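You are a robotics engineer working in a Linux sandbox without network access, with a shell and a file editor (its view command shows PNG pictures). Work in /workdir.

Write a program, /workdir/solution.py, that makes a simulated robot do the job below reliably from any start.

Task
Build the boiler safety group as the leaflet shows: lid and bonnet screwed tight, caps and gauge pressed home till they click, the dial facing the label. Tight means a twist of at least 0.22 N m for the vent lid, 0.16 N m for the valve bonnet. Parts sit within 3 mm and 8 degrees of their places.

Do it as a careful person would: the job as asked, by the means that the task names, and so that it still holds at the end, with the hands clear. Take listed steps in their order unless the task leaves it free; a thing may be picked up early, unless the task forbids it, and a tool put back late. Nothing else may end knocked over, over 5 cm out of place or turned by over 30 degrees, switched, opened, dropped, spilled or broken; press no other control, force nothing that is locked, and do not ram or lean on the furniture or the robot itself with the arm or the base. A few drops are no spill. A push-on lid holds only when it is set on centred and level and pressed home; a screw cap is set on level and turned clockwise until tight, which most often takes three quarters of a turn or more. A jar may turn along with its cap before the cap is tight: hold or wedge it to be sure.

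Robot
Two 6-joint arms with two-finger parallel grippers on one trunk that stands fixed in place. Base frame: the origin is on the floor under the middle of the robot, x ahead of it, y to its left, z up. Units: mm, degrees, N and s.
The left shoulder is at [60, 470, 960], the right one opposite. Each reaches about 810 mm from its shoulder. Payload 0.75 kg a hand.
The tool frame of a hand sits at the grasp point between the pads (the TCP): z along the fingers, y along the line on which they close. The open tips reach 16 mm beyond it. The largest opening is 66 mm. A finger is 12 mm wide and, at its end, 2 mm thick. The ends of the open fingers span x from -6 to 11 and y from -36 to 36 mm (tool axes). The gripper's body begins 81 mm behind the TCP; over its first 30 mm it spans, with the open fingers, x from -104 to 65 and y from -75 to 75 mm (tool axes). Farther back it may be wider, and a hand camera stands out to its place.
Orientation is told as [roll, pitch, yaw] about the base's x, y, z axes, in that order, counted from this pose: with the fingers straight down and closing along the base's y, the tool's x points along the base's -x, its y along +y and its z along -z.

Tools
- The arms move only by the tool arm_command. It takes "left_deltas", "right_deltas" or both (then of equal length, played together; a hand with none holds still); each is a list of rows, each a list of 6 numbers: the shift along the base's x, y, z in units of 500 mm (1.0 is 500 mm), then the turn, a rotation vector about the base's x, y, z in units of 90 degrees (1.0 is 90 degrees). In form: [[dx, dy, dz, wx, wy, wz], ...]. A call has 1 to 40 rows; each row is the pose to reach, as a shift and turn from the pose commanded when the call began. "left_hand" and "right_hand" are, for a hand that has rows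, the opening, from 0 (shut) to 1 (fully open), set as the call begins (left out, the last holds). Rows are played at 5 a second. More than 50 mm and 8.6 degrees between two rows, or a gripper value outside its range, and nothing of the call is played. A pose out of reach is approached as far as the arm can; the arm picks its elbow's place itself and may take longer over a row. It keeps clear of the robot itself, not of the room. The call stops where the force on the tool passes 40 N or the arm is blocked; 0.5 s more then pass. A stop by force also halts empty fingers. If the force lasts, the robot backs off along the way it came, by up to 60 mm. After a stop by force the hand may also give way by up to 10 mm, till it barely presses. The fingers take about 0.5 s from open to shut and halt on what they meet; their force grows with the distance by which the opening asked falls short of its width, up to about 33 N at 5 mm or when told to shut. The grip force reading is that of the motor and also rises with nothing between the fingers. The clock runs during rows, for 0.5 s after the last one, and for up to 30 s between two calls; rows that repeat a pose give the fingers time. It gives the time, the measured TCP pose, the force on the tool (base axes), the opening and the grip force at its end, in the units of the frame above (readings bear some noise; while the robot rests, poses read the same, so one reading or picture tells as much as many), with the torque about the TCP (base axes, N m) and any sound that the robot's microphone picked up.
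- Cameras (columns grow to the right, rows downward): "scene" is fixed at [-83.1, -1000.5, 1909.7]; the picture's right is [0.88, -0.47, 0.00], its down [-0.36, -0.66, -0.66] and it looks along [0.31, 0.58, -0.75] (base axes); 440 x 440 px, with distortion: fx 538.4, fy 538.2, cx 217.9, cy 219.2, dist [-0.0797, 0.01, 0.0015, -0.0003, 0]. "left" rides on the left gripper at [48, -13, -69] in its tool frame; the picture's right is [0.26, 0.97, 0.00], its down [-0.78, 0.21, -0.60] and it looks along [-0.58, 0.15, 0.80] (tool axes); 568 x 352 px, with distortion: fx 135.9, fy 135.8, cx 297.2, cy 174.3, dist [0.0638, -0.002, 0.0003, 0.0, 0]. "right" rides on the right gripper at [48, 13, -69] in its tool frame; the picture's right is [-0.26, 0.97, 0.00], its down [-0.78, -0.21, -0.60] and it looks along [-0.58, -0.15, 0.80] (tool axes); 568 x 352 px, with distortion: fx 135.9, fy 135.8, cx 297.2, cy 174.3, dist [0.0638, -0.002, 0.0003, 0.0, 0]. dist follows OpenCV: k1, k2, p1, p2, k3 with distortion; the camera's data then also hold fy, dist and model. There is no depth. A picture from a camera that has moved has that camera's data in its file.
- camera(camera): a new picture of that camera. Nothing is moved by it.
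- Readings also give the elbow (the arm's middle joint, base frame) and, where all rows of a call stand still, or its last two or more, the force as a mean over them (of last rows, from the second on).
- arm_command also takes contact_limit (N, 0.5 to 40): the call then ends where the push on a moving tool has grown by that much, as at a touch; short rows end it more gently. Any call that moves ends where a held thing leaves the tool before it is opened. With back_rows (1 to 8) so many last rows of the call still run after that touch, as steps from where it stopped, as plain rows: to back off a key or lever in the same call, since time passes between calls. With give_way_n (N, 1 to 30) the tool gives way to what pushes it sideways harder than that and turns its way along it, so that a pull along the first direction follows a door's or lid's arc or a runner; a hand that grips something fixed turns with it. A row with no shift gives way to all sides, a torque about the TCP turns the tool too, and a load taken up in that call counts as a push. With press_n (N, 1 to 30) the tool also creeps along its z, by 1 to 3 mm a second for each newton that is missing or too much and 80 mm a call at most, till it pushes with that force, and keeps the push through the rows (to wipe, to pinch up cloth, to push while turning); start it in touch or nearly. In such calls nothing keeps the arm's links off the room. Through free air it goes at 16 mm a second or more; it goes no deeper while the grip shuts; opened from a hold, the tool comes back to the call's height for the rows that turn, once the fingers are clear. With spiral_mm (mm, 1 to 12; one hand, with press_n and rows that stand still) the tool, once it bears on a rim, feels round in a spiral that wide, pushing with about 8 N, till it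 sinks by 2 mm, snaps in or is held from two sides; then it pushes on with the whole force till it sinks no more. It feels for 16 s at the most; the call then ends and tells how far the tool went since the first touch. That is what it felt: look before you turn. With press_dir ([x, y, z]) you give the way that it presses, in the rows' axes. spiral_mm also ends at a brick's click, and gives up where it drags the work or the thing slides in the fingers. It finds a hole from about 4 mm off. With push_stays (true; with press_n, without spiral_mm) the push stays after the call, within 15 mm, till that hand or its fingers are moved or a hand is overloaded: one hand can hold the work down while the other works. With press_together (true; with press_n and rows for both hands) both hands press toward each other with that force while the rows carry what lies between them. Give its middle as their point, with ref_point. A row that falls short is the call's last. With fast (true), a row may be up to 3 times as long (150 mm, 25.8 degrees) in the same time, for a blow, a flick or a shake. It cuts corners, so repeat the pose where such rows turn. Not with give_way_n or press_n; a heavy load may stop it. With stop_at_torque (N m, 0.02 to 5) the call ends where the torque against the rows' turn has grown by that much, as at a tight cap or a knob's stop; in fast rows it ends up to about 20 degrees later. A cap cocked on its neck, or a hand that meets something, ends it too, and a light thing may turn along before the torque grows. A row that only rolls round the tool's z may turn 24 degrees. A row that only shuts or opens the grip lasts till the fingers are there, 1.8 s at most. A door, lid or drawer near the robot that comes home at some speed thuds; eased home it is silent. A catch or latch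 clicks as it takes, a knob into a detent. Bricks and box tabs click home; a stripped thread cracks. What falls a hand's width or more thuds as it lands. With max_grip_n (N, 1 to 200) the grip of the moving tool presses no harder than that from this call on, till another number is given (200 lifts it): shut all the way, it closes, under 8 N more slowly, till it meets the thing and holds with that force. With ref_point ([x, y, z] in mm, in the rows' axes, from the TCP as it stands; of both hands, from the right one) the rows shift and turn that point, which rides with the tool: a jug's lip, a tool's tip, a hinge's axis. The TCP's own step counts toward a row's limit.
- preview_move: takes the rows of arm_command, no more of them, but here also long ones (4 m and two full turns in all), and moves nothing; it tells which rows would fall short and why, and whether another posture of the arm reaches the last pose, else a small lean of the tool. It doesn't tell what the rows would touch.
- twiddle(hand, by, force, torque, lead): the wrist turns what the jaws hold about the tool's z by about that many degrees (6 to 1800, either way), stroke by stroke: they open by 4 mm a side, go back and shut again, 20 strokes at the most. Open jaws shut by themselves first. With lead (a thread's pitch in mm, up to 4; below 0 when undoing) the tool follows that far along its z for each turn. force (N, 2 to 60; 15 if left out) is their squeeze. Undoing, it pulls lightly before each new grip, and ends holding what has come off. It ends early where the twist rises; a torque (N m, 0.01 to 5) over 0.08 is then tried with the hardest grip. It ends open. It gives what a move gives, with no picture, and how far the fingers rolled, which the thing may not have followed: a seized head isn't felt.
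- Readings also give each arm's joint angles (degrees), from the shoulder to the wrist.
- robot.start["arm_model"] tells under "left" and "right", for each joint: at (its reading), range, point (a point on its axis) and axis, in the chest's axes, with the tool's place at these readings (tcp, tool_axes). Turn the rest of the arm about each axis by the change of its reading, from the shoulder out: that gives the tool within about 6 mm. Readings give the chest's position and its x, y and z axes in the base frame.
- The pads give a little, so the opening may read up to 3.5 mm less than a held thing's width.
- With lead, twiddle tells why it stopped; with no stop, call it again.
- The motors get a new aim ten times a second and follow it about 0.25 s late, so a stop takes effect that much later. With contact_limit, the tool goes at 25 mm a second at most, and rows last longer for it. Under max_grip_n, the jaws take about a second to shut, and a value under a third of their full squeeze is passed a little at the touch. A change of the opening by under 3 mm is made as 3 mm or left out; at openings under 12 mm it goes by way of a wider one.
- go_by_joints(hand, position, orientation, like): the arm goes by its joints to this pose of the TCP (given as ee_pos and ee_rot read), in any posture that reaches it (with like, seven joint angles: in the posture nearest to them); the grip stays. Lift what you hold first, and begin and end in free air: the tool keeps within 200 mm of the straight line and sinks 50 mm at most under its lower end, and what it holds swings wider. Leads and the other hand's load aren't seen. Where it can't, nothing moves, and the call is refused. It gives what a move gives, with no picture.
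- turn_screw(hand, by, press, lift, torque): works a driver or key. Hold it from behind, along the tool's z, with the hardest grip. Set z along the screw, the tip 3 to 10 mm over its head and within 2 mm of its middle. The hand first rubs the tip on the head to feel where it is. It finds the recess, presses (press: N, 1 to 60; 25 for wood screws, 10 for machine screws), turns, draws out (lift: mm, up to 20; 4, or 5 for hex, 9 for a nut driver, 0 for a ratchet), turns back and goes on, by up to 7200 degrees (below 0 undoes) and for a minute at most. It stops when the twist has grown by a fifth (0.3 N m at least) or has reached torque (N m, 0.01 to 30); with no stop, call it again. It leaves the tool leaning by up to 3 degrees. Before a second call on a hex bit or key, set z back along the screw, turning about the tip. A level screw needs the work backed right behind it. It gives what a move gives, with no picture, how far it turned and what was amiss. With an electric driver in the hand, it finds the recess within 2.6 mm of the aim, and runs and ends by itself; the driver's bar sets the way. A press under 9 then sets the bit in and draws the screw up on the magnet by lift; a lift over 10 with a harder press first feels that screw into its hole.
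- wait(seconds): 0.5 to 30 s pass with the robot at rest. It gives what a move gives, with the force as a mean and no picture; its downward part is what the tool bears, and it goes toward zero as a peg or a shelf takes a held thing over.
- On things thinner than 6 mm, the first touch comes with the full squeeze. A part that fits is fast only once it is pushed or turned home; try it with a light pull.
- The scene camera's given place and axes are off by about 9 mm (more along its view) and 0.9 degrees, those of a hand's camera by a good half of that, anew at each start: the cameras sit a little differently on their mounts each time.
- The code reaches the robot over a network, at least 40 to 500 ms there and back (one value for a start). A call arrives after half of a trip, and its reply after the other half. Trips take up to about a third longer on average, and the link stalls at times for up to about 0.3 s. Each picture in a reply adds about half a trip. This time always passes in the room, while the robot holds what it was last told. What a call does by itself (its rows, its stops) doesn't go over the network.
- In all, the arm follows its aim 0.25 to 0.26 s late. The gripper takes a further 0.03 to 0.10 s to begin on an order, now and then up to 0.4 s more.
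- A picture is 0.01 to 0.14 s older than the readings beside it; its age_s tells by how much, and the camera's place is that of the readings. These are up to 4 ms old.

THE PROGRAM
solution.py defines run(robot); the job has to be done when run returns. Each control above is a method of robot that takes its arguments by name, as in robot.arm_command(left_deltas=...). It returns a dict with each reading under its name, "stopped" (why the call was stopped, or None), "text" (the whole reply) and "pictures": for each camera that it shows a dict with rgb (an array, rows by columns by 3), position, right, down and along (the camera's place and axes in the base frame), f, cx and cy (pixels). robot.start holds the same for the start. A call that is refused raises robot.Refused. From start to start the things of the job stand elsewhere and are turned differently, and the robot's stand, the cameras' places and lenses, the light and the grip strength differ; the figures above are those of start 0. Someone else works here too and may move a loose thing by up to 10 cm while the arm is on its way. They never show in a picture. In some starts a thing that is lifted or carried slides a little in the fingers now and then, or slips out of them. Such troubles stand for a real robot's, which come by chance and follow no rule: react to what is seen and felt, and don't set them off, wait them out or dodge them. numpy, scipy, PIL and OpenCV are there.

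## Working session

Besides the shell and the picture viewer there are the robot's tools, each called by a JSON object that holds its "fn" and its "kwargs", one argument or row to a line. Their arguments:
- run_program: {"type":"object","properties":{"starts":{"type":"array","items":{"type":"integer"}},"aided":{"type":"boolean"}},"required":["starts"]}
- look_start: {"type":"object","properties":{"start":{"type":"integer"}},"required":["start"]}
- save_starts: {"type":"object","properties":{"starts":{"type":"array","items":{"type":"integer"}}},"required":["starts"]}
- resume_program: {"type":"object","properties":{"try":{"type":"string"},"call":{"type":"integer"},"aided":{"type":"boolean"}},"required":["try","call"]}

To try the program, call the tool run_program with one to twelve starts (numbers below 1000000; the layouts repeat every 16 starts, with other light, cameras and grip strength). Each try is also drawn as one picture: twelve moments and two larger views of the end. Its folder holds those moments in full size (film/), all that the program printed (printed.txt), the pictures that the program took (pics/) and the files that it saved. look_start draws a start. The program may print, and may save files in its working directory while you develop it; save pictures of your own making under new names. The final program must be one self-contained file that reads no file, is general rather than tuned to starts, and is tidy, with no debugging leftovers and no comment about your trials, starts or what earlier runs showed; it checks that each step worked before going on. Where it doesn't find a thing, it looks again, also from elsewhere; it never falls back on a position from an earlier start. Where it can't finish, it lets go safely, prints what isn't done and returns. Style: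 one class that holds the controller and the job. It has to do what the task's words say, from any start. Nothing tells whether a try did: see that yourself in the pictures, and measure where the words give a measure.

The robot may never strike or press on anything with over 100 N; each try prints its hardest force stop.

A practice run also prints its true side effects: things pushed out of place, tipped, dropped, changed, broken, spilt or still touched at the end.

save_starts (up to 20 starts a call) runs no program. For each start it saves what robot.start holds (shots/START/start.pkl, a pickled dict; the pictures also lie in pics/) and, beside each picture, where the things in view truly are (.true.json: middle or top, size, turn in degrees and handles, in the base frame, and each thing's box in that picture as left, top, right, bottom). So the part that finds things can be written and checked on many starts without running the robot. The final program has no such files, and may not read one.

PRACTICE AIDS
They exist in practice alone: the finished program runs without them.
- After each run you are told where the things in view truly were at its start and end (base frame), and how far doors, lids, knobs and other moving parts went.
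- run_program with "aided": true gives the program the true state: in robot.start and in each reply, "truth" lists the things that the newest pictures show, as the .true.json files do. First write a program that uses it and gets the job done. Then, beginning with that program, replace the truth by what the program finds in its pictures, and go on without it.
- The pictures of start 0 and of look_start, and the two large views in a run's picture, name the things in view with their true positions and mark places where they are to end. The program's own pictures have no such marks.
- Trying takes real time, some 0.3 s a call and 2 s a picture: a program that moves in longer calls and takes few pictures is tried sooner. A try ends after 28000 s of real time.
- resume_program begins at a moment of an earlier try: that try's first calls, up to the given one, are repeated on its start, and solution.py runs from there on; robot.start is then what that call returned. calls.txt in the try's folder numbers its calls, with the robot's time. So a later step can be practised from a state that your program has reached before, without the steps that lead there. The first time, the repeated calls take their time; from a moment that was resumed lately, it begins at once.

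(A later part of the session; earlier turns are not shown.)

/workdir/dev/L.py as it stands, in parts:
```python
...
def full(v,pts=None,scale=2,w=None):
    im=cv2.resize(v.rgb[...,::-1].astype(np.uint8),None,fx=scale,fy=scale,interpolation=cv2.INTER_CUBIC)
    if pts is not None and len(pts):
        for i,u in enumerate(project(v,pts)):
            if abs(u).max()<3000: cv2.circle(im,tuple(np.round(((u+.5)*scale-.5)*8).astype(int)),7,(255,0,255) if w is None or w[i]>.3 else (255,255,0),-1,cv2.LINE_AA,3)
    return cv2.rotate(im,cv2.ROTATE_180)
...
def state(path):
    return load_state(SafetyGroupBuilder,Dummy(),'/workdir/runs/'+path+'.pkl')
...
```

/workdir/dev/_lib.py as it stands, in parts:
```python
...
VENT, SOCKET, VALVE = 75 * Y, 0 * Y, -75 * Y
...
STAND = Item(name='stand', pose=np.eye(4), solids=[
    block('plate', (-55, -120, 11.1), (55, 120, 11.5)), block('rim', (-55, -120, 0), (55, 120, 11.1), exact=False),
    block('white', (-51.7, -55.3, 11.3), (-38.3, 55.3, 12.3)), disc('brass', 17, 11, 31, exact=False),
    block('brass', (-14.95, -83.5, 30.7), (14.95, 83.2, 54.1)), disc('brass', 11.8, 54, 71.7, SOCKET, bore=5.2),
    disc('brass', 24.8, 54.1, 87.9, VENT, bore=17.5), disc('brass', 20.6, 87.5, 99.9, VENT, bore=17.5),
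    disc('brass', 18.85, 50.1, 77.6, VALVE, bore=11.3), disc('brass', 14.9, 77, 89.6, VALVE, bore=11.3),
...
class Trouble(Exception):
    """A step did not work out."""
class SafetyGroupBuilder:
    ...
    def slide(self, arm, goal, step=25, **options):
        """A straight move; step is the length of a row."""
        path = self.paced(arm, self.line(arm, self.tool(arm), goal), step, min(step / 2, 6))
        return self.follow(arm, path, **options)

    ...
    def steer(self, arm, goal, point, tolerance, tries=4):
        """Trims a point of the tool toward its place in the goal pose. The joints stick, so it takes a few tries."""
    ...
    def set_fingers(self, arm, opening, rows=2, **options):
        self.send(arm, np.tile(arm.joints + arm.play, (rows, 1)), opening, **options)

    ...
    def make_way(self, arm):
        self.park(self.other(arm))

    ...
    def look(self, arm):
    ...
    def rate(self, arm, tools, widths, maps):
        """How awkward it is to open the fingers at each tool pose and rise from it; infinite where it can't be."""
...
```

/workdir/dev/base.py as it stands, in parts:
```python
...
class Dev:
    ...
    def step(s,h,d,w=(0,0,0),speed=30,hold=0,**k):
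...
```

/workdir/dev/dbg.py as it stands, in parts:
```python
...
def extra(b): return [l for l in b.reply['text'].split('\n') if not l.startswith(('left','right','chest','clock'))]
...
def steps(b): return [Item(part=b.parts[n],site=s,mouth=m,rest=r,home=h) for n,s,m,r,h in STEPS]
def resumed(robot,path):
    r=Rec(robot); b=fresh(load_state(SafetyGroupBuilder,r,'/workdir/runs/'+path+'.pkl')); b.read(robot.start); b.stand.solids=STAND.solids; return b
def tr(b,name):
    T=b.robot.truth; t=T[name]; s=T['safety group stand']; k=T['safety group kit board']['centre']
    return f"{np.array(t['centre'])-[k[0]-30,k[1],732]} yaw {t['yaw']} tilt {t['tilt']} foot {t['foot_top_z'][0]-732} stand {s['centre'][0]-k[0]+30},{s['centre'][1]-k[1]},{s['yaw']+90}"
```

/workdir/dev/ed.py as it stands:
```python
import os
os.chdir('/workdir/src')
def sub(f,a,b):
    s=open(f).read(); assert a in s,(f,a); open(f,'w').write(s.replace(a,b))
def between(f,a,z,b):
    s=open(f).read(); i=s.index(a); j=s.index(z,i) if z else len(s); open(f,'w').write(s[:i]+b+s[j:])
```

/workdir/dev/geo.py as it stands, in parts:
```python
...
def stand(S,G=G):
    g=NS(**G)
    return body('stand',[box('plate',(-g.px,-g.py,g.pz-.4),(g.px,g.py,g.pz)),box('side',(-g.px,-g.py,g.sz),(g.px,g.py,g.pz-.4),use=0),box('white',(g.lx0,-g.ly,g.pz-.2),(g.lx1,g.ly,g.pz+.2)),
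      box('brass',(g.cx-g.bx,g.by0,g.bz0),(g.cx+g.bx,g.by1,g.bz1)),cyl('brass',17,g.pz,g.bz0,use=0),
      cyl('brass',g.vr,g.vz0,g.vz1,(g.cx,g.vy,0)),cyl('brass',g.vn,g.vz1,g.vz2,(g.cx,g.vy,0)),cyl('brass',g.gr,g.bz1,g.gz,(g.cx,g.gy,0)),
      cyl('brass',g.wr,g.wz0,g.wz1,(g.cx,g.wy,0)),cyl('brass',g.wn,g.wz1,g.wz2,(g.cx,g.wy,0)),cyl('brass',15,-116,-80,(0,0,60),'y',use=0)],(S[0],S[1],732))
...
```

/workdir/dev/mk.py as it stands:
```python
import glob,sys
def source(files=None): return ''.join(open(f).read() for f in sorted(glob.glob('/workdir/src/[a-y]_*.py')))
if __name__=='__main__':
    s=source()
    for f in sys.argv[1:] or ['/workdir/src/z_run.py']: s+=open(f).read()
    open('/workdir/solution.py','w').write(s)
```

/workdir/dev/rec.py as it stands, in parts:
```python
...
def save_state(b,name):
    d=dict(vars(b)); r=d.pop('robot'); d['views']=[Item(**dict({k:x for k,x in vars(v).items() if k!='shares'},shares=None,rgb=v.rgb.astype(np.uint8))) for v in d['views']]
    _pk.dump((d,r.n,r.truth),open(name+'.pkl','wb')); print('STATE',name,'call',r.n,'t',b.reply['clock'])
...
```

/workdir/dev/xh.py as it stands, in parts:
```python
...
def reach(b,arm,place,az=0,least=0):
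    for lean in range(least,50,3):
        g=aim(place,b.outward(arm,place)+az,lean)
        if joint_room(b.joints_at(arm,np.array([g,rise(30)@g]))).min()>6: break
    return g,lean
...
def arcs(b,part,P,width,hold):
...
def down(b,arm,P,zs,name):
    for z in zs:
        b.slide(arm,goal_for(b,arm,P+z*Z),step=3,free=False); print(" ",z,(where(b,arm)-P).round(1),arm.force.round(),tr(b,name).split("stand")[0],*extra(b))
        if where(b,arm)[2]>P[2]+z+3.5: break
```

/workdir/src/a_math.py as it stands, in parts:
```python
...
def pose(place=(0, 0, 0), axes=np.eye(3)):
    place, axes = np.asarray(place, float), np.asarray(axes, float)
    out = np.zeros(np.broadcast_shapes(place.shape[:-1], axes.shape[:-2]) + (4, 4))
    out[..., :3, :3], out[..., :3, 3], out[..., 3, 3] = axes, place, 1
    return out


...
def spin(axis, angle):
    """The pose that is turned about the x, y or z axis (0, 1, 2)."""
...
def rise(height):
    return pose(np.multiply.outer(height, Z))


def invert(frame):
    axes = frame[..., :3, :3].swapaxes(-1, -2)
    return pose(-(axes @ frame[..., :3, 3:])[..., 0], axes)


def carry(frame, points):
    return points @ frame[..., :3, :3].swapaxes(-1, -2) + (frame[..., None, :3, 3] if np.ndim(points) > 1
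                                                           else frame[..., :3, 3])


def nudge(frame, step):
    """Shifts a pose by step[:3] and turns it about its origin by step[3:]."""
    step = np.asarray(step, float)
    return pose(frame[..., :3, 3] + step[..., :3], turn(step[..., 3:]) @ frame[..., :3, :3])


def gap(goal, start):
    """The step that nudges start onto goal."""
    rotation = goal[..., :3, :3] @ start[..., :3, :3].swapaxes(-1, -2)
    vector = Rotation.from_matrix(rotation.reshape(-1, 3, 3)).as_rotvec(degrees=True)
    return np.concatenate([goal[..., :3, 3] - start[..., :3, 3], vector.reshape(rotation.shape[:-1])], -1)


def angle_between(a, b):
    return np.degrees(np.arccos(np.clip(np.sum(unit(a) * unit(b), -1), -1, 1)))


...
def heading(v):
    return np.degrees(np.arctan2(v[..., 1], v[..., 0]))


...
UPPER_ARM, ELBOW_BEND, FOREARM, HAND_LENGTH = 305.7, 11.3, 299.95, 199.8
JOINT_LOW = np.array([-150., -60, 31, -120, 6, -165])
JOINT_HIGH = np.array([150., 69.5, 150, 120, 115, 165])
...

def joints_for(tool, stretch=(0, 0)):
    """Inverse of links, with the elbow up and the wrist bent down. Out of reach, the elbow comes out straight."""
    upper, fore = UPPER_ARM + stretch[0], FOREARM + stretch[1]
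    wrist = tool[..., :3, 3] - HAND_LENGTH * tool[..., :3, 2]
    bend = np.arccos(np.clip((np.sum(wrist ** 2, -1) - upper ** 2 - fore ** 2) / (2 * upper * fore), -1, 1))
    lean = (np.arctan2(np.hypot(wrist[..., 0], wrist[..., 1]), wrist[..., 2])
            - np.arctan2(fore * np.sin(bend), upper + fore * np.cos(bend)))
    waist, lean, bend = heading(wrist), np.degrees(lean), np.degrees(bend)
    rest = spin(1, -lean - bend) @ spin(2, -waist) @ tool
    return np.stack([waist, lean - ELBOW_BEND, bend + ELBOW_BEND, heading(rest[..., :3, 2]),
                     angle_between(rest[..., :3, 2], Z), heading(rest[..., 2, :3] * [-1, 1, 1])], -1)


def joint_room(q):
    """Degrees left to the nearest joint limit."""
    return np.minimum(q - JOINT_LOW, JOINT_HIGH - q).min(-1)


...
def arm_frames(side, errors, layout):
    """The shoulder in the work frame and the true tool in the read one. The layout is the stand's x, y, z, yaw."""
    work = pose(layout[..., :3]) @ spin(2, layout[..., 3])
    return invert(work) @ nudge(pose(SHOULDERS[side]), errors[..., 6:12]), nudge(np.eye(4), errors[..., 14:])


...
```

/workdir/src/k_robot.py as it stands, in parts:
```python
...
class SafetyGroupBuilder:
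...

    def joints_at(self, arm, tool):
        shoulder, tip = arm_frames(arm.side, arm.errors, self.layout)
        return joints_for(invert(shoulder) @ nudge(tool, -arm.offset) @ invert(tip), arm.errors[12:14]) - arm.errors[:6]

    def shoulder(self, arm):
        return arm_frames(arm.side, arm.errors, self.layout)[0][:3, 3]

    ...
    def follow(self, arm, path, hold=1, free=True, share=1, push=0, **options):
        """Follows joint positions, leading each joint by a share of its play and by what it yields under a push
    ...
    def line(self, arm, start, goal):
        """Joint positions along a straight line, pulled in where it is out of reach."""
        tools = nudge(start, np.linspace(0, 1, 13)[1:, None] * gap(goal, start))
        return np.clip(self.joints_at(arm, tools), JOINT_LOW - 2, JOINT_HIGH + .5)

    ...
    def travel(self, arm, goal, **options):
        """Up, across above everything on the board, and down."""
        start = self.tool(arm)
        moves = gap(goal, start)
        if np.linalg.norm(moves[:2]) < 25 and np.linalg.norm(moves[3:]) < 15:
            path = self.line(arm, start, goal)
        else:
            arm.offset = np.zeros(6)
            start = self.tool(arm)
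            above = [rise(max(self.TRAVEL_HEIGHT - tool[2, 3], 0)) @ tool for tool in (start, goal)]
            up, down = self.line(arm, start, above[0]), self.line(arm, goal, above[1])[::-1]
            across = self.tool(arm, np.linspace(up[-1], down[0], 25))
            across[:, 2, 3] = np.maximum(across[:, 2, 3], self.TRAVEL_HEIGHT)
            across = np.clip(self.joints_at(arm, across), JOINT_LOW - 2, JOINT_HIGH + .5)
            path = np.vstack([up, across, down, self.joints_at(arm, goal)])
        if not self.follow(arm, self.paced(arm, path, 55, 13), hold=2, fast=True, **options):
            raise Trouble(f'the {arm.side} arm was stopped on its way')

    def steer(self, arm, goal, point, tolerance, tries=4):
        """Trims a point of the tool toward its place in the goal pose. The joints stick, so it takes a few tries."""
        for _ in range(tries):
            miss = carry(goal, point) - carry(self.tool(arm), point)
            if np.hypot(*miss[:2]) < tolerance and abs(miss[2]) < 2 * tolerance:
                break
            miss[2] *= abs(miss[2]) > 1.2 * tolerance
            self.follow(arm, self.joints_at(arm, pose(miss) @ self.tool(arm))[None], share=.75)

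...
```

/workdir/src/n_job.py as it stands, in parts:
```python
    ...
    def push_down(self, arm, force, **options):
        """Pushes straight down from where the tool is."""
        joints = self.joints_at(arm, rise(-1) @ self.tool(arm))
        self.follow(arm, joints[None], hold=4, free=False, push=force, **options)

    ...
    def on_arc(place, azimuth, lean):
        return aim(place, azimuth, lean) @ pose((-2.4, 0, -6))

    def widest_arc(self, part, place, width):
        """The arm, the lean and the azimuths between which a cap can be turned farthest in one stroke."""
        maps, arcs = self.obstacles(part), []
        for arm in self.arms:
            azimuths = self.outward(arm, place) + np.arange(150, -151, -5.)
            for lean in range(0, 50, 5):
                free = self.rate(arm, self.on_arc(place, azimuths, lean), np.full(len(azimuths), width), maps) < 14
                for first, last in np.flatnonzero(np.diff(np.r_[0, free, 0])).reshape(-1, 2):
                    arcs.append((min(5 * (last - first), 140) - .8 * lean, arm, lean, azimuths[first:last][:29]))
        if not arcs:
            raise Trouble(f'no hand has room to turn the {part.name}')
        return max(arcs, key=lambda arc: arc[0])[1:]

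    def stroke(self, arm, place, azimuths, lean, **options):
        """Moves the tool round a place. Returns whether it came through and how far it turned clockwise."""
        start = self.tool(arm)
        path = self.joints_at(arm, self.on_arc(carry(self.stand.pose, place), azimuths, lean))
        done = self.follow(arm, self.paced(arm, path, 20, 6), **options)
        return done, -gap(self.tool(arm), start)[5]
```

```bash
cd /workdir/dev; cat > e_.py <<'E'
from ed import *
between('a_math.py','def joints_for','def joint_room','''def joints_for(tool, stretch=(0, 0), least_bend=0):
    """Inverse of links, with the elbow up and the wrist bent down. What is out of reach is pulled in level."""
    upper, fore = UPPER_ARM + stretch[0], FOREARM + stretch[1]
    wrist = tool[..., :3, 3] - HAND_LENGTH * tool[..., :3, 2]
    cosine = np.clip((np.sum(wrist ** 2, -1) - upper ** 2 - fore ** 2) / (2 * upper * fore), -1, np.cos(np.radians(least_bend)))
    bend, span = np.arccos(cosine), np.sqrt(upper ** 2 + fore ** 2 + 2 * upper * fore * cosine)
    lean = np.arccos(np.clip(wrist[..., 2] / span, -1, 1)) - np.arctan2(fore * np.sin(bend), upper + fore * cosine)
    waist, lean, bend = heading(wrist), np.degrees(lean), np.degrees(bend)
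    rest = spin(1, -lean - bend) @ spin(2, -waist) @ tool
    return np.stack([waist, lean - ELBOW_BEND, bend + ELBOW_BEND, heading(rest[..., :3, 2]),
                     angle_between(rest[..., :3, 2], Z), heading(rest[..., 2, :3] * [-1, 1, 1])], -1)


''')
between('k_robot.py','    def joints_at','    def shoulder','''    def joints_at(self, arm, tool, least_bend=0):
        shoulder, tip = arm_frames(arm.side, arm.errors, self.layout)
        tool = invert(shoulder) @ nudge(tool, -arm.offset) @ invert(tip)
        return joints_for(tool, arm.errors[12:14], least_bend) - arm.errors[:6]

    def joints_near(self, arm, tool):
        """Joint positions for a pose, pulled in where it is out of reach."""
        return np.clip(self.joints_at(arm, tool, JOINT_LOW[2] - 2 - ELBOW_BEND), JOINT_LOW - 4, JOINT_HIGH + .5)

''')
sub('k_robot.py','''        """Joint positions along a straight line, pulled in where it is out of reach."""
        tools = nudge(start, np.linspace(0, 1, 13)[1:, None] * gap(goal, start))
        return np.clip(self.joints_at(arm, tools), JOINT_LOW - 2, JOINT_HIGH + .5)''','''        """Joint positions along a straight line."""
        return self.joints_near(arm, nudge(start, np.linspace(0, 1, 13)[1:, None] * gap(goal, start)))''')
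sub('k_robot.py','''            across = np.clip(self.joints_at(arm, across), JOINT_LOW - 2, JOINT_HIGH + .5)
            path = np.vstack([up, across, down, self.joints_at(arm, goal)])''','''            path = np.vstack([up, self.joints_near(arm, across), down, self.joints_near(arm, goal)])''')
sub('k_robot.py','self.follow(arm, self.joints_at(arm, pose(miss) @ self.tool(arm))[None], share=.75)','self.follow(arm, self.joints_near(arm, pose(miss) @ self.tool(arm))[None], share=.75)')
sub('n_job.py','joints = self.joints_at(arm, rise(-1) @ self.tool(arm))','joints = self.joints_near(arm, rise(-1) @ self.tool(arm))')
sub('n_job.py','path = self.joints_at(arm, self.on_arc','path = self.joints_near(arm, self.on_arc')
E
python e_.py; cat > q1.py <<'E'
from L import *
b=state('031_start19/s9'); b.stand.solids=STAND.solids
part=b.parts['valve bonnet']; P=VALVE+111*Z
arm,lean,az=b.widest_arc(part,carry(b.stand.pose,P),34.6); print(arm.side,lean,az[0],az[-1])
print(b.joints_at(arm,b.on_arc(P,az[::4],lean)))
def fake(arm,path,**k): print(b.tool(arm,path)[:,:3,3].round(),path.round()); return True
b.follow=fake
b.travel(arm,rise(40)@b.on_arc(P,az[0],lean))
E
python q1.py
```

```text
right 5 121.88079628648259 -13.119203713517408
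[[ 50.47  57.87  36.28   4.82  84.3  -71.66]
 [ 50.75  55.9   40.15   3.91  80.82 -51.49]
 [ 51.18  54.6   42.67   2.47  78.41 -30.95]
 [ 51.7   53.99  43.86   0.67  77.22 -10.14]
 [ 52.25  54.07  43.72  -1.25  77.35  10.76]
 [ 52.76  54.83  42.24  -3.    78.78  31.53]
 [ 53.17  56.28  39.42  -4.36  81.42  51.99]]
[[  47. -159.  215.]
 [  27. -141.  215.]
 [  12. -126.  215.]
 [   2. -113.  215.]
 [  -5. -100.  215.]
 [ -11.  -87.  215.]
 [  -4.  -77.  174.]
 [  -1.  -74.  157.]] [[  25.   42.   66.   60.   80. -103.]
 [  30.   43.   58.   49.   84.  -96.]
 [  35.   45.   50.   39.   88.  -90.]
 [  40.   48.   42.   28.   93.  -83.]
 [  45.   50.   34.   17.   96.  -77.]
 [  50.   52.   29.    6.   97.  -71.]
 [  50.   56.   29.    5.   93.  -71.]
 [  50.   58.   29.    5.   92.  -71.]]
```

```bash
cd /workdir/dev; cat > e_.py <<'E'
from ed import *
sub('n_job.py','''                free = self.rate(arm, self.on_arc(place, azimuths, lean), np.full(len(azimuths), width), maps) < 14
                for first, last in np.flatnonzero(np.diff(np.r_[0, free, 0])).reshape(-1, 2):
                    arcs.append((min(5 * (last - first), 140) - .8 * lean, arm, lean, azimuths[first:last][:29]))
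''','''                cost = self.rate(arm, self.on_arc(place, azimuths, lean), np.full(len(azimuths), width), maps)
                for count in range(8, 30, 3):
                    costs = np.lib.stride_tricks.sliding_window_view(cost, count).mean(1)
                    arcs.append((5 * count - .5 * lean - 6 * costs.min(), arm, lean, azimuths[costs.argmin():][:count]))
''')
sub('n_job.py','''        if not arcs:
            raise Trouble(f'no hand has room to turn the {part.name}')
        return max(arcs, key=lambda arc: arc[0])[1:]''','''        worth, *best = max(arcs, key=lambda arc: arc[0])
        if not np.isfinite(worth):
            raise Trouble(f'no hand has room to turn the {part.name}')
        return best''')
E
python e_.py; python q1.py | head -9; cat > y4.py <<'E'

def run(robot):
    b=resumed(robot,'031_start19/s9'); step=steps(b)[7]; N='valve bonnet'; part=step.part; P=VALVE+(81+30)*Z; W=34.6
    arm,lean,az=b.widest_arc(part,carry(b.stand.pose,P),W); print(arm.side,lean,az[0],az[-1]); b.make_way(arm)
    g=b.on_arc(carry(b.stand.pose,P),az[0],lean); b.travel(arm,rise(40)@g,opening=W+16,max_grip_n=200); b.look(arm); b.slide(arm,g,step=10); tq=lambda:b.reply[arm.side+'_wrist_torque'][2]
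    for k in range(14):
        b.steer(arm,g,np.array([2.4,0,6]),1,2); b.set_fingers(arm,0,rows=4); t0=tq(); w=arm.opening
        done,turned=b.stroke(arm,P,az[1:],lean,free=False,stop_at_torque=.2); print(k,done,w,'%.0f'%turned,t0,tq(),arm.force.round(),tr(b,N)[17:],*[e[:60] for e in extra(b)])
        b.set_fingers(arm,W+16); b.stroke(arm,P+2*Z,az[az>=az[0]-turned][::-1],lean)
        if not done: break
    save_state(b,'s10')
    b.steer(arm,g,np.array([2.4,0,6]),1,2); b.set_fingers(arm,0,rows=4); print(tq(),tr(b,N)[17:])
    for a in range(3,46,3):
        done,turned=b.stroke(arm,P,np.array([az[0]-a]),lean,free=False); print(a,'%.1f'%turned,tq(),arm.force.round(),'%.2f'%arm.play[5],tr(b,N)[17:],*[e[:60] for e in extra(b)])
E
python mk.py rec.py dbg.py y4.py
```

```text
right 15 121.88079628648259 -18.119203713517408
[[ 47.14  54.19  44.6   14.88  77.63 -77.31]
 [ 47.94  49.41  53.83  12.99  68.3  -57.7 ]
 [ 49.29  46.35  59.68   8.98  61.51 -35.85]
 [ 51.04  44.85  62.52   3.02  57.91 -11.95]
 [ 52.93  44.91  62.42  -3.73  58.04  12.78]
 [ 54.66  46.53  59.36  -9.59  61.89  36.56]
 [ 55.98  49.71  53.29 -13.44  68.86  58.24]
 [ 56.73  54.63  43.78 -15.19  78.35  77.69]]
```

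{"fn": "resume_program", "kwargs": {
  "try": "031_start19",
  "call": 197,
  "aided": true
}}

```text
start 19: the program ran to its end; ended at 585 s after 63 calls; force stops 0; side effects: group bonnet is still touched; picture: runs/033_start19/film.png
truly, at the start (base frame, mm): float middle [498.0, 466.0, 744.0], turned -93.0 degrees; fibre washer middle [383.0, 360.0, 741.0], turned -90.0 degrees; valve spindle middle [344.0, -176.0, 762.0], turned -107.0 degrees; spring middle [348.0, -13.0, 749.0], turned -90.0 degrees; spring collar middle [313.0, -115.0, 736.0], turned 55.0 degrees; vent lid middle [578.0, 158.0, 748.0], turned 161.0 degrees; vent cap middle [494.0, 268.0, 739.0], turned 46.0 degrees; valve bonnet middle [558.0, 54.0, 750.0], turned 93.0 degrees; valve cap middle [444.0, -173.0, 741.0], turned -72.0 degrees; pressure gauge middle [565.0, 411.0, 744.0], turned 113.0 degrees; safety group stand middle [423.0, 70.0, 782.0], turned -90.0 degrees; safety group kit board middle [453.0, 70.0, 735.0], turned -90.0 degrees; leaflet middle [730.0, 132.0, 853.0], turned -89.0 degrees
truly, at the end (base frame, mm): float middle [498.0, 466.0, 744.0], turned -93.0 degrees; fibre washer middle [383.0, 360.0, 741.0], turned -90.0 degrees; vent lid middle [578.0, 158.0, 748.0], turned 161.0 degrees; vent cap middle [494.0, 268.0, 739.0], turned 46.0 degrees; valve bonnet middle [423.0, -5.0, 836.0], turned 173.0 degrees; valve cap middle [444.0, -173.0, 741.0], turned -72.0 degrees; pressure gauge middle [565.0, 411.0, 744.0], turned 113.0 degrees; safety group stand middle [423.0, 70.0, 782.0], turned -90.0 degrees; safety group kit board middle [453.0, 70.0, 735.0], turned -90.0 degrees; leaflet middle [730.0, 132.0, 853.0], turned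 -89.0 degrees; blue thermometer middle [548.0, 574.0, 743.0], turned -90.0 degrees; air vent middle [610.0, 574.0, 762.0], turned -90.0 degrees; red thermometer middle [548.0, 646.0, 743.0], turned -90.0 degrees; square parts block middle [579.0, 610.0, 733.0], turned -90.0 degrees; air vent middle [610.0, 646.0, 762.0], turned -90.0 degrees; blue valve cap middle [533.0, 715.0, 735.0], turned -90.0 degrees
right 15 121.88079628648259 -18.119203713517408
0 True 33.2 140 0.02 0.08 [-3. -5.  1.] yaw 29.0 tilt 0 foot 82.0 stand -1.0,-1.0,0.0
1 True 33.1 140 -0.08 0.04 [-4. -7.  0.] yaw -120.0 tilt 0 foot 82.0 stand 0.0,-1.0,0.0
2 True 33.8 139 0.05 0.09 [-4. -9.  2.] yaw 98.0 tilt 0 foot 81.0 stand 0.0,-1.0,0.0
3 True 33.8 140 0.0 0.07 [-6. -9.  3.] yaw -44.0 tilt 0 foot 80.0 stand 0.0,0.0,0.0
4 True 33.1 141 -0.07 0.09 [ -7. -11.   3.] yaw 176.0 tilt 0 foot 80.0 stand 0.0,0.0,0.0
5 True 33.6 139 -0.05 0.05 [-5. -8.  3.] yaw 34.0 tilt 0 foot 79.0 stand 0.0,0.0,0.0
6 True 33.8 141 -0.05 0.08 [-6. -9. -0.] yaw -107.0 tilt 0 foot 79.0 stand 0.0,0.0,0.0
7 False 33.2 66 -0.04 -0.18 [-0.  1.  2.] yaw -173.0 tilt 0 foot 78.0 stand 0.0,0.0,0.0 stopped in row 13 (right hand): the torque grew by the amoun
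STATE s10 call 243 t 557.8
-0.05 yaw -173.0 tilt 0 foot 78.0 stand 0.0,0.0,0.0
3 2.6 0.2 [-0. -1. -2.] 1.35 yaw -174.0 tilt 0 foot 78.0 stand 0.0,0.0,0.0
6 2.7 0.25 [ 7.  8. -2.] 1.70 yaw -176.0 tilt 0 foot 78.0 stand 0.0,0.0,0.0
9 3.6 0.11 [7. 7. 0.] 1.20 yaw -176.0 tilt 0 foot 78.0 stand 0.0,0.0,0.0
12 3.1 0.28 [ 8.  9. -0.] 1.18 yaw -177.0 tilt 0 foot 78.0 stand 0.0,0.0,0.0
15 2.6 0.31 [ 7.  8. -0.] 1.53 yaw -179.0 tilt 0 foot 78.0 stand 0.0,0.0,0.0
18 2.7 0.37 [ 6.  7. -1.] 1.79 yaw 178.0 tilt 0 foot 78.0 stand 0.0,0.0,0.0
21 2.7 0.33 [6. 7. 0.] 2.26 yaw 176.0 tilt 0 foot 78.0 stand 0.0,0.0,0.0
24 3.3 0.31 [ 7.  8. -1.] 1.94 yaw 173.0 tilt 0 foot 78.0 stand 0.0,0.0,0.0
27 1.6 0.5 [5. 5. 2.] 3.14 yaw 173.0 tilt 0 foot 78.0 stand 0.0,0.0,0.0
30 2.2 0.68 [8. 7. 0.] 4.03 yaw 173.0 tilt 0 foot 78.0 stand 0.0,0.0,0.0
33 3.6 0.53 [7. 8. 1.] 3.39 yaw 173.0 tilt 0 foot 78.0 stand 0.0,0.0,0.0
36 3.2 0.46 [ 6.  6. -0.] 3.26 yaw 173.0 tilt 0 foot 78.0 stand 0.0,0.0,0.0
39 3.8 0.39 [ 5.  6. -0.] 2.42 yaw 173.0 tilt 0 foot 78.0 stand 0.0,0.0,0.0
42 3.6 0.29 [ 2.  3. -1.] 1.81 yaw 173.0 tilt 0 foot 78.0 stand 0.0,0.0,0.0
45 3.3 0.3 [6. 6. 2.] 1.34 yaw 173.0 tilt 0 foot 78.0 stand 0.0,0.0,0.0
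```

```bash
cd /workdir; cat src/c_edges.py src/e_find.py
```

```text
# ---------------------------------------------------------------------------------------------------- seeing

def project(view, points, camera=None):
    """Pixels of points; a camera pose other than the view's own may be given."""
    local = carry(invert(view.camera if camera is None else camera), points)
    depth = np.maximum(local[..., 2], 1e-3)
    x, y = local[..., 0] / depth, local[..., 1] / depth
    k1, k2, p1, p2, k3 = view.distortion
    r2 = np.minimum(x * x + y * y, 9)
    gain = 1 + r2 * (k1 + r2 * (k2 + r2 * k3))
    return np.stack([x * gain + 2 * p1 * x * y + p2 * (r2 + 2 * x * x),
                     y * gain + p1 * (r2 + 2 * y * y) + 2 * p2 * x * y], -1) * view.focal + view.centre


def sight_lines(view, pixels):
    """Directions of pixels in the camera's axes."""
    lens = np.array([[view.focal[0], 0, view.centre[0]], [0, view.focal[1], view.centre[1]], [0, 0, 1]])
    flat = cv2.undistortPointsIter(pixels.reshape(-1, 1, 2), lens, view.distortion, None, None, (3, 50, 1e-8))
    return np.c_[flat[:, 0], np.ones(len(flat))]


def sample(image, pixels, method=cv2.INTER_LINEAR, outside=None):
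    """The image at rows by columns of pixels."""
    border = dict(borderMode=cv2.BORDER_REPLICATE) if outside is None else dict(borderValue=outside)
    return cv2.remap(image, np.clip(pixels, -999, 9999).astype(np.float32), None, method, **border)


def cast(bodies, origin, directions):
    """How far each ray runs to the first solid, that solid's material and the number of its body."""
    solids = [(solid, body.pose @ solid.pose, k) for k, body in enumerate(bodies) for solid in body.solids]
    back = invert(np.array([frame for _, frame, _ in solids]))
    half = np.array([solid.half for solid, _, _ in solids])[:, None]
    is_round, bore = (np.array([getattr(solid, key) for solid, _, _ in solids])[:, None] for key in ('round', 'bore'))
    start = carry(back, np.reshape(origin, (-1, 3)))
    way = np.reshape(directions, (-1, 3)) @ back[:, :3, :3].swapaxes(1, 2)
    way = np.where(abs(way) < 1e-7, 1e-7, way)
    one, other = (-half - start) / way, (half - start) / way
    low, high = np.minimum(one, other), np.maximum(one, other)
    a, b, c = (u[..., 0] * v[..., 0] + u[..., 1] * v[..., 1] for u, v in ((way, way), (start, way), (start, start)))
    outer, inner = (np.sqrt(np.maximum(b * b - a * (c - radius ** 2), 0)) for radius in (half[..., 0], bore))
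    near = np.maximum(np.where(is_round, (-b - outer) / a, np.maximum(low[..., 0], low[..., 1])), low[..., 2])
    far = np.minimum(np.where(is_round, (outer - b) / a, np.minimum(high[..., 0], high[..., 1])), high[..., 2])
    near = np.where(abs(near * a + b) < inner, (inner - b) / a, near)
    reach = np.where((near < far) & (near > 0), near, np.inf)
    first, reach = reach.argmin(0), reach.min(0)
    hit = np.isfinite(reach)
    return (reach, np.where(hit, np.array([solid.material for solid, _, _ in solids])[first], MATERIAL['room']),
            np.where(hit, np.array([k for _, _, k in solids])[first], -1))


def outline(solid, eye, spacing):
    """Points on a solid's silhouette, its direction there and a way out of the solid, in the solid's frame."""
    half, lines, pieces = solid.half, [], []
    if solid.round:
        count = int(np.clip(2 * np.pi * half[0] / spacing, 12, 70))
        angles = (np.arange(count) + .5) * 2 * np.pi / count
        ring = np.c_[np.cos(angles), np.sin(angles), np.zeros(count)]
        for end in (-1, 1):
            seen = end * eye[2] > half[2]
            out = ring[(ring @ eye > half[0]) != seen]
            pieces.append((out * half[0] + end * half[2] * Z, np.cross(Z, out), out + end * Z))
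            out = ring[((ring @ eye < solid.bore) != seen) & (solid.bore > 0)]
            pieces.append((out * solid.bore + end * half[2] * Z, np.cross(Z, out), end * Z - out))
        if np.hypot(*eye[:2]) > half[0]:
            for side in (-1, 1):
                out = turn(Z * (heading(eye) + side * np.degrees(np.arccos(half[0] / np.hypot(*eye[:2])))))[:, 0]
                lines.append((out * half[0], 2, out))
    else:
        for i, j, k in ((0, 1, 2), (1, 2, 0), (2, 0, 1)):
            for u, v in ((-1, -1), (-1, 1), (1, -1), (1, 1)):
                if (u * eye[i] > half[i]) != (v * eye[j] > half[j]):
                    out = u * np.eye(3)[i] + v * np.eye(3)[j]
                    lines.append((out * half, k, out))
    for middle, k, out in lines:
        count = int(min(2 * half[k] / spacing + .6, 80))
        along = np.tile(np.eye(3)[k], (count, 1))
        points = middle + along * (half[k] * ((2 * np.arange(count)[:, None] + 1) / max(count, 1) - 1))
        pieces.append((points, along, np.tile(out, (count, 1))))
    return [np.vstack(column) for column in zip(*pieces)] if pieces else [np.zeros((0, 3))] * 3


def edge_points(view, points, along, out):
    """Edge points with their outward normals in space and in the picture, and the pixels per mm across them."""
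    normal = unit(np.cross(points - view.camera[:3, 3], along))
    normal *= np.sign(np.sum(normal * out, 1))[:, None]
    pixel = project(view, points)
    across = unit((project(view, points + .01 * unit(along)) - pixel)[:, ::-1] * [1, -1])
    gain = np.sum((project(view, points + .1 * normal) - pixel) * across, 1) / .1
    return Item(point=points, normal=normal, pixel=pixel, across=across * np.sign(gain)[:, None], gain=abs(gain))


def subset(edges, keep):
    return Item(**{key: value[keep] for key, value in vars(edges).items()})


def in_sight(view, points):
    """Which points lie inside the picture and are not behind the fingers."""
    local = carry(invert(view.camera), points)
    hidden = sample(view.hidden, project(view, points)[None], cv2.INTER_NEAREST, 1)[0]
    return (local[:, 2] > 10) & (np.hypot(local[:, 0], local[:, 1]) < 2.4 * local[:, 2]) & (hidden == 0)


def contour(view, body, world, spacing=2.5):
    """The visible points of a body's silhouette at which it stands out from another material."""
    eye, pieces = view.camera[:3, 3], []
    for solid in body.solids:
        if solid.exact:
            frame = body.pose @ solid.pose
            local = carry(invert(frame), eye)
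            distance = max(np.linalg.norm(np.maximum(abs(local) - solid.half, 0)), 40)
            points, along, out = outline(solid, local, spacing * distance / view.focal[0])
            pieces.append((carry(frame, points), along @ frame[:3, :3].T, out @ frame[:3, :3].T,
                           np.full(len(points), solid.material)))
    points, along, out, material = map(np.concatenate, zip(*pieces))
    edges = edge_points(view, points, along, out)
    edges.inside = edges.outside = material
    edges = subset(edges, in_sight(view, points))
    if len(edges.point):
        rays = edges.point - eye
        pixel = edges.normal * np.linalg.norm(rays, axis=1)[:, None] / view.focal[0]
        reach, seen, _ = cast(world, eye, np.vstack([rays + 1.5 * pixel, rays + .2 * pixel, rays - .1 * pixel]))
        reach, (edges.outside, beside, within) = reach[:len(rays)], seen.reshape(3, -1)
        edges = subset(edges, (reach > .91) & (edges.outside != edges.inside) & (beside == edges.outside)
                       & (within == edges.inside))
    return edges


def find_edges(view, edges, radius):
    """Pixels from each edge point to the matching colour step in the picture, and how far that is trusted."""
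    if not len(edges.point):
        return np.zeros(0), np.zeros(0)
    steps = np.arange(-radius - 3, radius + 3.01, .5)
    pixels = edges.pixel[:, None] + edges.across[:, None] * steps[:, None]
    aside = edges.across[:, None, ::-1] * [.8, -.8]
    colours = sum(sample(view.rgb, pixels + k * aside, cv2.INTER_CUBIC) / 3 for k in (-1, 0, 1))
    tone = log_colour(colours) - view.balance - COLOUR_MEAN[edges.outside, None]
    shade = np.clip(np.einsum('nkc,nc->nk', tone, CONTRAST[edges.inside, edges.outside]), -.1, 1)
    drop = (shade[:, 2:-10] + shade[:, 3:-9] + shade[:, 4:-8] - shade[:, 8:-4] - shade[:, 9:-3] - shade[:, 10:-2]) / 3
    score = drop * (1 - .35 * (steps[6:-6] / (radius + .5)) ** 2)
    score[sample(view.hidden, pixels[:, 6:-6], cv2.INTER_NEAREST, 1) > 0] = 0
    rows, best = np.arange(len(score)), score.argmax(1)
    strength = drop[rows, best] * (score[rows, best] > 0)
    mix = np.einsum('nkc,nc->nk', colours, colours[rows, best + 2] - colours[rows, best + 10])
    slope = np.zeros_like(mix)
    slope[:, 2:-2] = mix[:, :-4] + mix[:, 1:-3] - mix[:, 3:-1] - mix[:, 4:]
    peak = best + 3 + slope[rows[:, None], best[:, None] + np.arange(3, 10)].argmax(1)
    before, top, after = (slope[rows, peak + k] for k in (-1, 0, 1))
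    offset = steps[peak] + .5 * np.clip(.5 * (before - after) / np.minimum(before - 2 * top + after, -1e-6), -.5, .5)
    return offset, np.clip((strength - .2) / .3, 0, 1) * (top >= np.maximum(before, after))


def edge_motion(edges, pivot):
    """Pixels that each edge point moves per mm and degree of its body's motion about the pivot."""
    push = edges.normal * edges.gain[:, None]
    return np.c_[push, np.radians(np.cross(edges.point - pivot, push))]


def align(frame, spread, measure, radii):
    """Moves a pose, known to the given covariance, till the edges that measure(pose, radius) finds fit it.
    Columns of the edges' motion beyond the sixth stand for errors of the measurement, each with a spread of 1."""
    start, fit = frame, None
    for radius in radii:
        motion, offset, trust = measure(frame, radius)
        step, firmness, noise = np.zeros(motion.shape[1]), np.eye(motion.shape[1]), max(.7, radius / 3)
        firmness[:6, :6] = np.linalg.inv(spread)
        for _ in range(6):
            weight = trust / (1 + ((offset - motion @ step) / max(.8, .5 * radius)) ** 2) ** 2
            lever = motion.T * weight / noise ** 2
            step = np.linalg.solve(lever @ motion + firmness, lever @ offset + firmness[:, :6] @ gap(start, frame))
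        frame = nudge(frame, step[:6])
        fit = Item(pose=frame, information=lever @ motion, pull=lever @ (offset - motion @ step), count=len(offset),
                   support=weight.sum() / max(len(offset), 1))
    return fit


def behind_fingers(origin, directions, opening):
    """Which rays, given in the tool frame, run through a finger."""
    hit = np.zeros(len(directions), bool)
    for side in (-1, 1):
        start, ways = origin * [1, side, 1] - Y * opening / 2, (directions * [1, side, 1]).astype(np.float32)
        for front, back in zip(FINGER, FINGER[1:]):
            slope = (back - front)[1:] / (back - front)[0]
            signs = np.array([-1, 1, -1, 1])
            faces = np.vstack([signs[:, None] * np.c_[np.eye(2)[[0, 0, 1, 1]], -slope], Z, -Z])
            limits = np.r_[signs * (front[1:] - slope * front[0]), front[0], -back[0]]
            rate = faces.astype(np.float32) @ ways.T + 1e-9
            reach = (limits - faces @ start).astype(np.float32)[:, None] / rate
            hit |= np.where(rate < 0, reach, 0).max(0) < np.where(rate > 0, reach, 1e9).min(0)
    return hit


def finger_edges(view, opening):
    """The sharp edges of both fingers, for a view whose camera is given in the tool frame."""
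    pieces = []
    for side in (-1, 1):
        corners = (FINGER_CORNERS + Y * opening / 2) * [1, side, 1]
        for a, b, count in ((0, 1, 3), (1, 2, 24), (0, 3, 16)):
            points = np.linspace(corners[a], corners[b], count + 2)[1:-1]
            pieces.append((points, np.tile(corners[b] - corners[a], (count, 1)), points - corners.mean(0)))
    edges = edge_points(view, *map(np.vstack, zip(*pieces)))
    edges.inside, edges.outside = (np.full(len(edges.point), MATERIAL[name]) for name in ('finger', 'room'))
    return edges


def camera_mount(views, drawn):
    """Where the camera truly sits in the tool frame, from how it sees the fingers."""
    views = [Item(**dict(vars(view), camera=drawn, hidden=0 * view.hidden)) for view in views]
    shifts = mesh(*[np.arange(-18, 18.1, 1.5)] * 3)
    score = -np.sum(shifts ** 2, 1) / 3000
    for view in views[:3]:
        edges = subset(finger_edges(view, view.opening), slice(None, None, 2))
        pixels = project(view, edges.point - shifts[:, None])
        light = cv2.GaussianBlur(log_colour(view.rgb)[..., 0], (0, 0), 1.2)
        rise_across = sample(light, pixels + 3 * edges.across) - sample(light, pixels - 3 * edges.across)
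        score += np.clip(rise_across, -.3, 1).mean(1)

    def measure(mount, radius):
        found = []
        for view in views:
            view.camera = mount
            edges = finger_edges(view, view.opening)
            found.append((-edge_motion(edges, mount[:3, 3]), *find_edges(view, edges, radius)))
        return map(np.concatenate, zip(*found))
    return align(nudge(drawn, np.r_[shifts[score.argmax()], 0, 0, 0]), variance(5, .2), measure, (6, 4, 3, 2, 2)).pose


def variance(shift, angle):
    """The covariance of a pose from the spread of its shift and of its turn."""
    return np.diag(np.r_[np.ones(3) * shift, np.ones(3) * angle] ** 2)


def hinged(spread, axes, lever):
    """A covariance that is told in other axes and about a pivot; the lever leads from there to the pose."""
    change = np.kron(np.eye(2), axes)
    change[:3, 3:] = np.radians(np.cross(axes.T, lever).T)
    return change @ spread @ change.T


def material_odds(view):
    """For each pixel, the likelihood of each material."""
    tone = log_colour(cv2.GaussianBlur(view.rgb, (0, 0), .6)) - view.balance
    tone[..., 1] += (view.rgb[..., 0] > 249) * np.clip(-tone[..., 1], 0, .12)
    odds = [(1 + np.sum(((tone - mean) / spread) ** 2, -1) / 6) ** -4.5 / spread.prod()
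            for mean, spread in zip(COLOUR_MEAN.astype(np.float32), COLOUR_SPREAD.astype(np.float32))]
    odds[MATERIAL['brass']] += np.float32(3000) * ((view.rgb[..., 0] > 247) & (view.rgb[..., 1] > 232))
    return dict(zip(COLOURS, odds))


def from_above(view, image, places, height):
    """An image of the view laid onto a level grid of places, and where that grid is in sight."""
    points = np.concatenate([places, np.full(places.shape[:-1] + (1,), height)], -1)
    pixels = project(view, points)
    local = carry(invert(view.camera), points)
    seen = (sample(view.hidden, pixels, cv2.INTER_NEAREST, 1) == 0) & (local[..., 2] > 0)
    return sample(image, pixels) * seen, seen


def find_stand(view):
    """The stand's x, y and yaw in the frame of a view's camera pose, and how well it matches there."""
    xs, ys = np.arange(-420, 420, 6.), np.arange(-600, 600, 6.)
    odds = material_odds(view)
    total = sum(odds.values())
    maps = {name: from_above(view, odds[name] / total, mesh(xs, ys).reshape(len(xs), -1, 2), 8)[0]
            for name in ('plate', 'wood', 'brass')}
    best = (0, None)
    for yaw in range(-60, 61, 5):
        x, y = abs(mesh(*[np.arange(-180, 181, 6.)] * 2) @ spin(2, yaw)[:2, :2]).T.reshape(2, 61, 61)
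        plate, bar, near = (x < 55) & (y < 120), (x < 25) & (y < 95), (x < 100) & (y < 165)
        patterns = {'plate': plate & ~bar, 'wood': near & ~plate, 'brass': plate}
        shares = [cv2.filter2D(maps[name], -1, pattern / pattern.sum(), borderType=cv2.BORDER_CONSTANT)
                  for name, pattern in patterns.items()]
        score = shares[0] * shares[1] * np.minimum(shares[2] * 8, 1)
        i, j = np.unravel_index(score.argmax(), score.shape)
        best = max(best, (score[i, j], (xs[i], ys[j], yaw)), key=lambda pair: pair[0])
    return best[1], best[0]


# --------------------------------------------------------------------------------------------- finding parts

def material_shares(view, known):
    """For each material, how surely each pixel shows it in front of the known bodies."""
    odds, eye = material_odds(view), view.camera[:3, 3]
    expected = cast(known, eye, view.arm.rays @ view.camera[:3, :3].T)[1].reshape(len(view.rgb) // 2, -1)
    behind = odds['wood'] + odds['bench']
    for name, k in MATERIAL.items():
        behind += odds[name] * cv2.resize(cv2.dilate(np.float32(expected == k), np.ones((3, 3))), behind.shape[::-1])
    names = ('brass', 'white', 'black', 'red', 'fibre', 'steel')
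    rivals = 2 * behind + .15 * sum(odds[name] for name in names)
    return {MATERIAL[name]: odds[name] / (.85 * odds[name] + rivals) * (1 - view.hidden) for name in names}


def patches(view, material):
    """The middle and the area (square mm) of each patch of a material within the workspace."""
    _, _, stats, middles = cv2.connectedComponentsWithStats(np.uint8(view.shares[material] > .5))
    eye, local = view.camera[:3, 3], sight_lines(view, np.nan_to_num(middles))
    rays = local @ view.camera[:3, :3].T
    depth = (10 - eye[2]) / np.minimum(rays[:, 2], -1e-3)
    places = eye + depth[:, None] * rays
    areas = stats[:, cv2.CC_STAT_AREA] * depth ** 2 / view.focal.prod() / np.linalg.norm(local, axis=1)
    keep = np.all((places[:, :2] > WORKSPACE[0]) & (places[:, :2] < WORKSPACE[1]), 1) & (unit(rays)[:, 2] < -.5)
    keep &= (stats[:, cv2.CC_STAT_AREA] > 8) & ~np.all(places[:, :2] > (90, 465), 1)
    return list(zip(places[keep], areas[keep]))


def floor_at(places):
    """The height of the stand's plate, the washer's rails, the gauge's holder, the board or the bench."""
    x, y = places[..., 0], places[..., 1]
    return np.select([(abs(x) < 55) & (abs(y) < 120), (abs(x + 40) < 30) & (abs(y - 290) < 11),
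                      (abs(x - 110) < 24) & (abs(y - 200) < 24), (abs(x - 30) < 150) & (abs(y) < 370)],
                     [PLATE_TOP, 8, 18, 0], BENCH_TOP)


def on_step(place, radius):
    """Whether the floor within a radius of a place is uneven."""
    around = place + radius * spin(2, np.arange(0, 360, 30.))[:, :3, 0]
    return np.ptp(floor_at(around)) > 1


def silhouette_scores(view, part, frames, middles):
    """How well a part, turned about its middle as each frame says, covers its own colours at each of the middles."""
    eye, centre = view.camera[:3, 3], middles.mean(0)
    ahead = unit(centre - eye)
    right = unit(np.cross(ahead, Z + .01 * X))
    step, axes = part.size / 17, np.array([np.cross(ahead, right), right])
    shifts = (middles - eye) @ axes.T / ((middles - eye) @ ahead)[:, None] * np.linalg.norm(centre - eye) / step
    spare = int(abs(shifts).max()) + 2
    window, inner = (centre + mesh(*[np.arange(-n, n + 1)] * 2).reshape(2 * n + 1, -1, 2) * step @ axes
                     for n in (22 + spare, 22))
    shares = {solid.material: sample(view.shares[solid.material], project(view, window), outside=0)
              for solid in part.solids if solid.exact}
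    back = invert(pose(centre) @ frames)
    rays = (inner - eye).reshape(-1, 3) @ back[:, :3, :3].swapaxes(1, 2)
    origins = np.broadcast_to(carry(back, eye)[:, None], rays.shape)
    drawn = cast([Item(pose=np.eye(4), solids=[solid]) for solid in part.solids], origins, rays)[2].reshape(-1, 45, 45)
    materials = np.array([solid.material for solid in part.solids] + [-1])
    margin, scores = np.ones((2 * int(np.clip(3.5 / step, 2, 4)) + 1,) * 2), []
    for labels in drawn:
        inside = np.float32(labels >= 0)
        ring = cv2.dilate(inside, margin) - inside
        weight = inside / (1 + cv2.distanceTransform(np.uint8(inside), cv2.DIST_L2, 3).clip(1.5, 6)) ** 2
        score = sum(cv2.matchTemplate(share, weight * (materials[labels] == k) / weight.sum() - ring / ring.sum(), cv2.TM_CCORR)
                    for k, share in shares.items())
        scores.append(sample(score, shifts[None, :, ::-1] + spare)[0])
    return np.array(scores)


def recognise(views, part, place):
    """For each way in which a part may rest near a place, its best score and pose; the best of them first."""
    found, span = [], np.linspace(-1, 1, 23) * (.5 * part.size + 8)
    for tilt in part.tilts + (30,) * int(part.height < 20 and on_step(place, part.size)):
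        frames = spin(2, np.arange(0, 360 if tilt or not part.round else 1, 10.)) @ spin(1, tilt) @ rise(-part.height / 2)
        middles = mesh(place[0] + span, place[1] + span, np.arange(-9, 12.1, 3))
        doubt = .005 * abs(middles[:, 2]) + .015 * (tilt != 0)
        middles[:, 2] += floor_at(middles) - carry(frames[0], part.hull)[:, 2].min()
        scores = np.mean([silhouette_scores(view, part, frames, middles) for view in views], 0) - doubt
        i, j = np.unravel_index(scores.argmax(), scores.shape)
        found.append((scores[i, j], pose(middles[j]) @ frames[i]))
    return sorted(found, key=lambda pair: -pair[0])


def clear_views(views, place, radius, others):
    """The views that show a place with nothing else in the way, the nearest and steepest first."""
    def clear(view):
        eye = view.camera[:3, 3]
        reach, _, body = cast(others, eye, place - eye)
        return (in_sight(view, place + mesh([-radius, radius], [-radius, radius], [0])).all()
                and unit(place - eye)[2] < -.45 and (body[0] < 0 or reach[0] > 1 + radius / np.linalg.norm(place - eye)))
    return sorted(filter(clear, views), key=lambda view: np.sum((view.camera[:3, 3] - place) ** 2 * [2, 2, 1]))


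def candidates(views, part, others):
    """Scores and poses of everything in the pictures that might be the part, the best first."""
    places, found = [], []
    spots = [(np.linalg.norm(place - view.camera[:3, 3]), place) for view in views
             for place, area in patches(view, part.solids[0].material) if .3 < area / part.area < 3]
    for _, place in sorted(spots, key=lambda pair: pair[0]):
        if all(np.linalg.norm(place - other) > .5 * part.size + 10 for other in places):
            shown = clear_views(views, place, .6 * part.size, others)[:3]
            if shown:
                places.append(place)
                for score, frame in recognise(shown, part, place):
                    middle = carry(frame, part.height / 2 * Z)
                    if cast(others, middle * [1, 1, 0] + 200 * Z, -Z)[0][0] > 199 - max(floor_at(middle), 0):
                        found.append((score - .1 * (len(shown) < 2), frame))
    return sorted(found, key=lambda pair: -pair[0])


def fit_body(body, views, world, spread, radii=(5, 3, 2)):
    """Moves a body till its edges fit the pictures. The spread is that of a turn about its origin."""
    def measure(frame, radius):
        body.pose, found = frame, []
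        for k, view in enumerate(views):
            edges = contour(view, body, world, 1.5)
            swelling, aiming = np.full(len(edges.point), .3), np.kron(np.eye(len(views))[k], .3 * edges.across)
            found.append((np.c_[edge_motion(edges, frame[:3, 3]), swelling, aiming], *find_edges(view, edges, radius)))
        return map(np.concatenate, zip(*found))
    fit = align(body.pose, spread, measure, radii)
    body.pose = fit.pose
    return fit


def middle_of(part):
    return carry(part.pose, part.height / 2 * Z)


def lowest_of(part):
    return carry(part.pose, part.hull)[:, 2].min()
```

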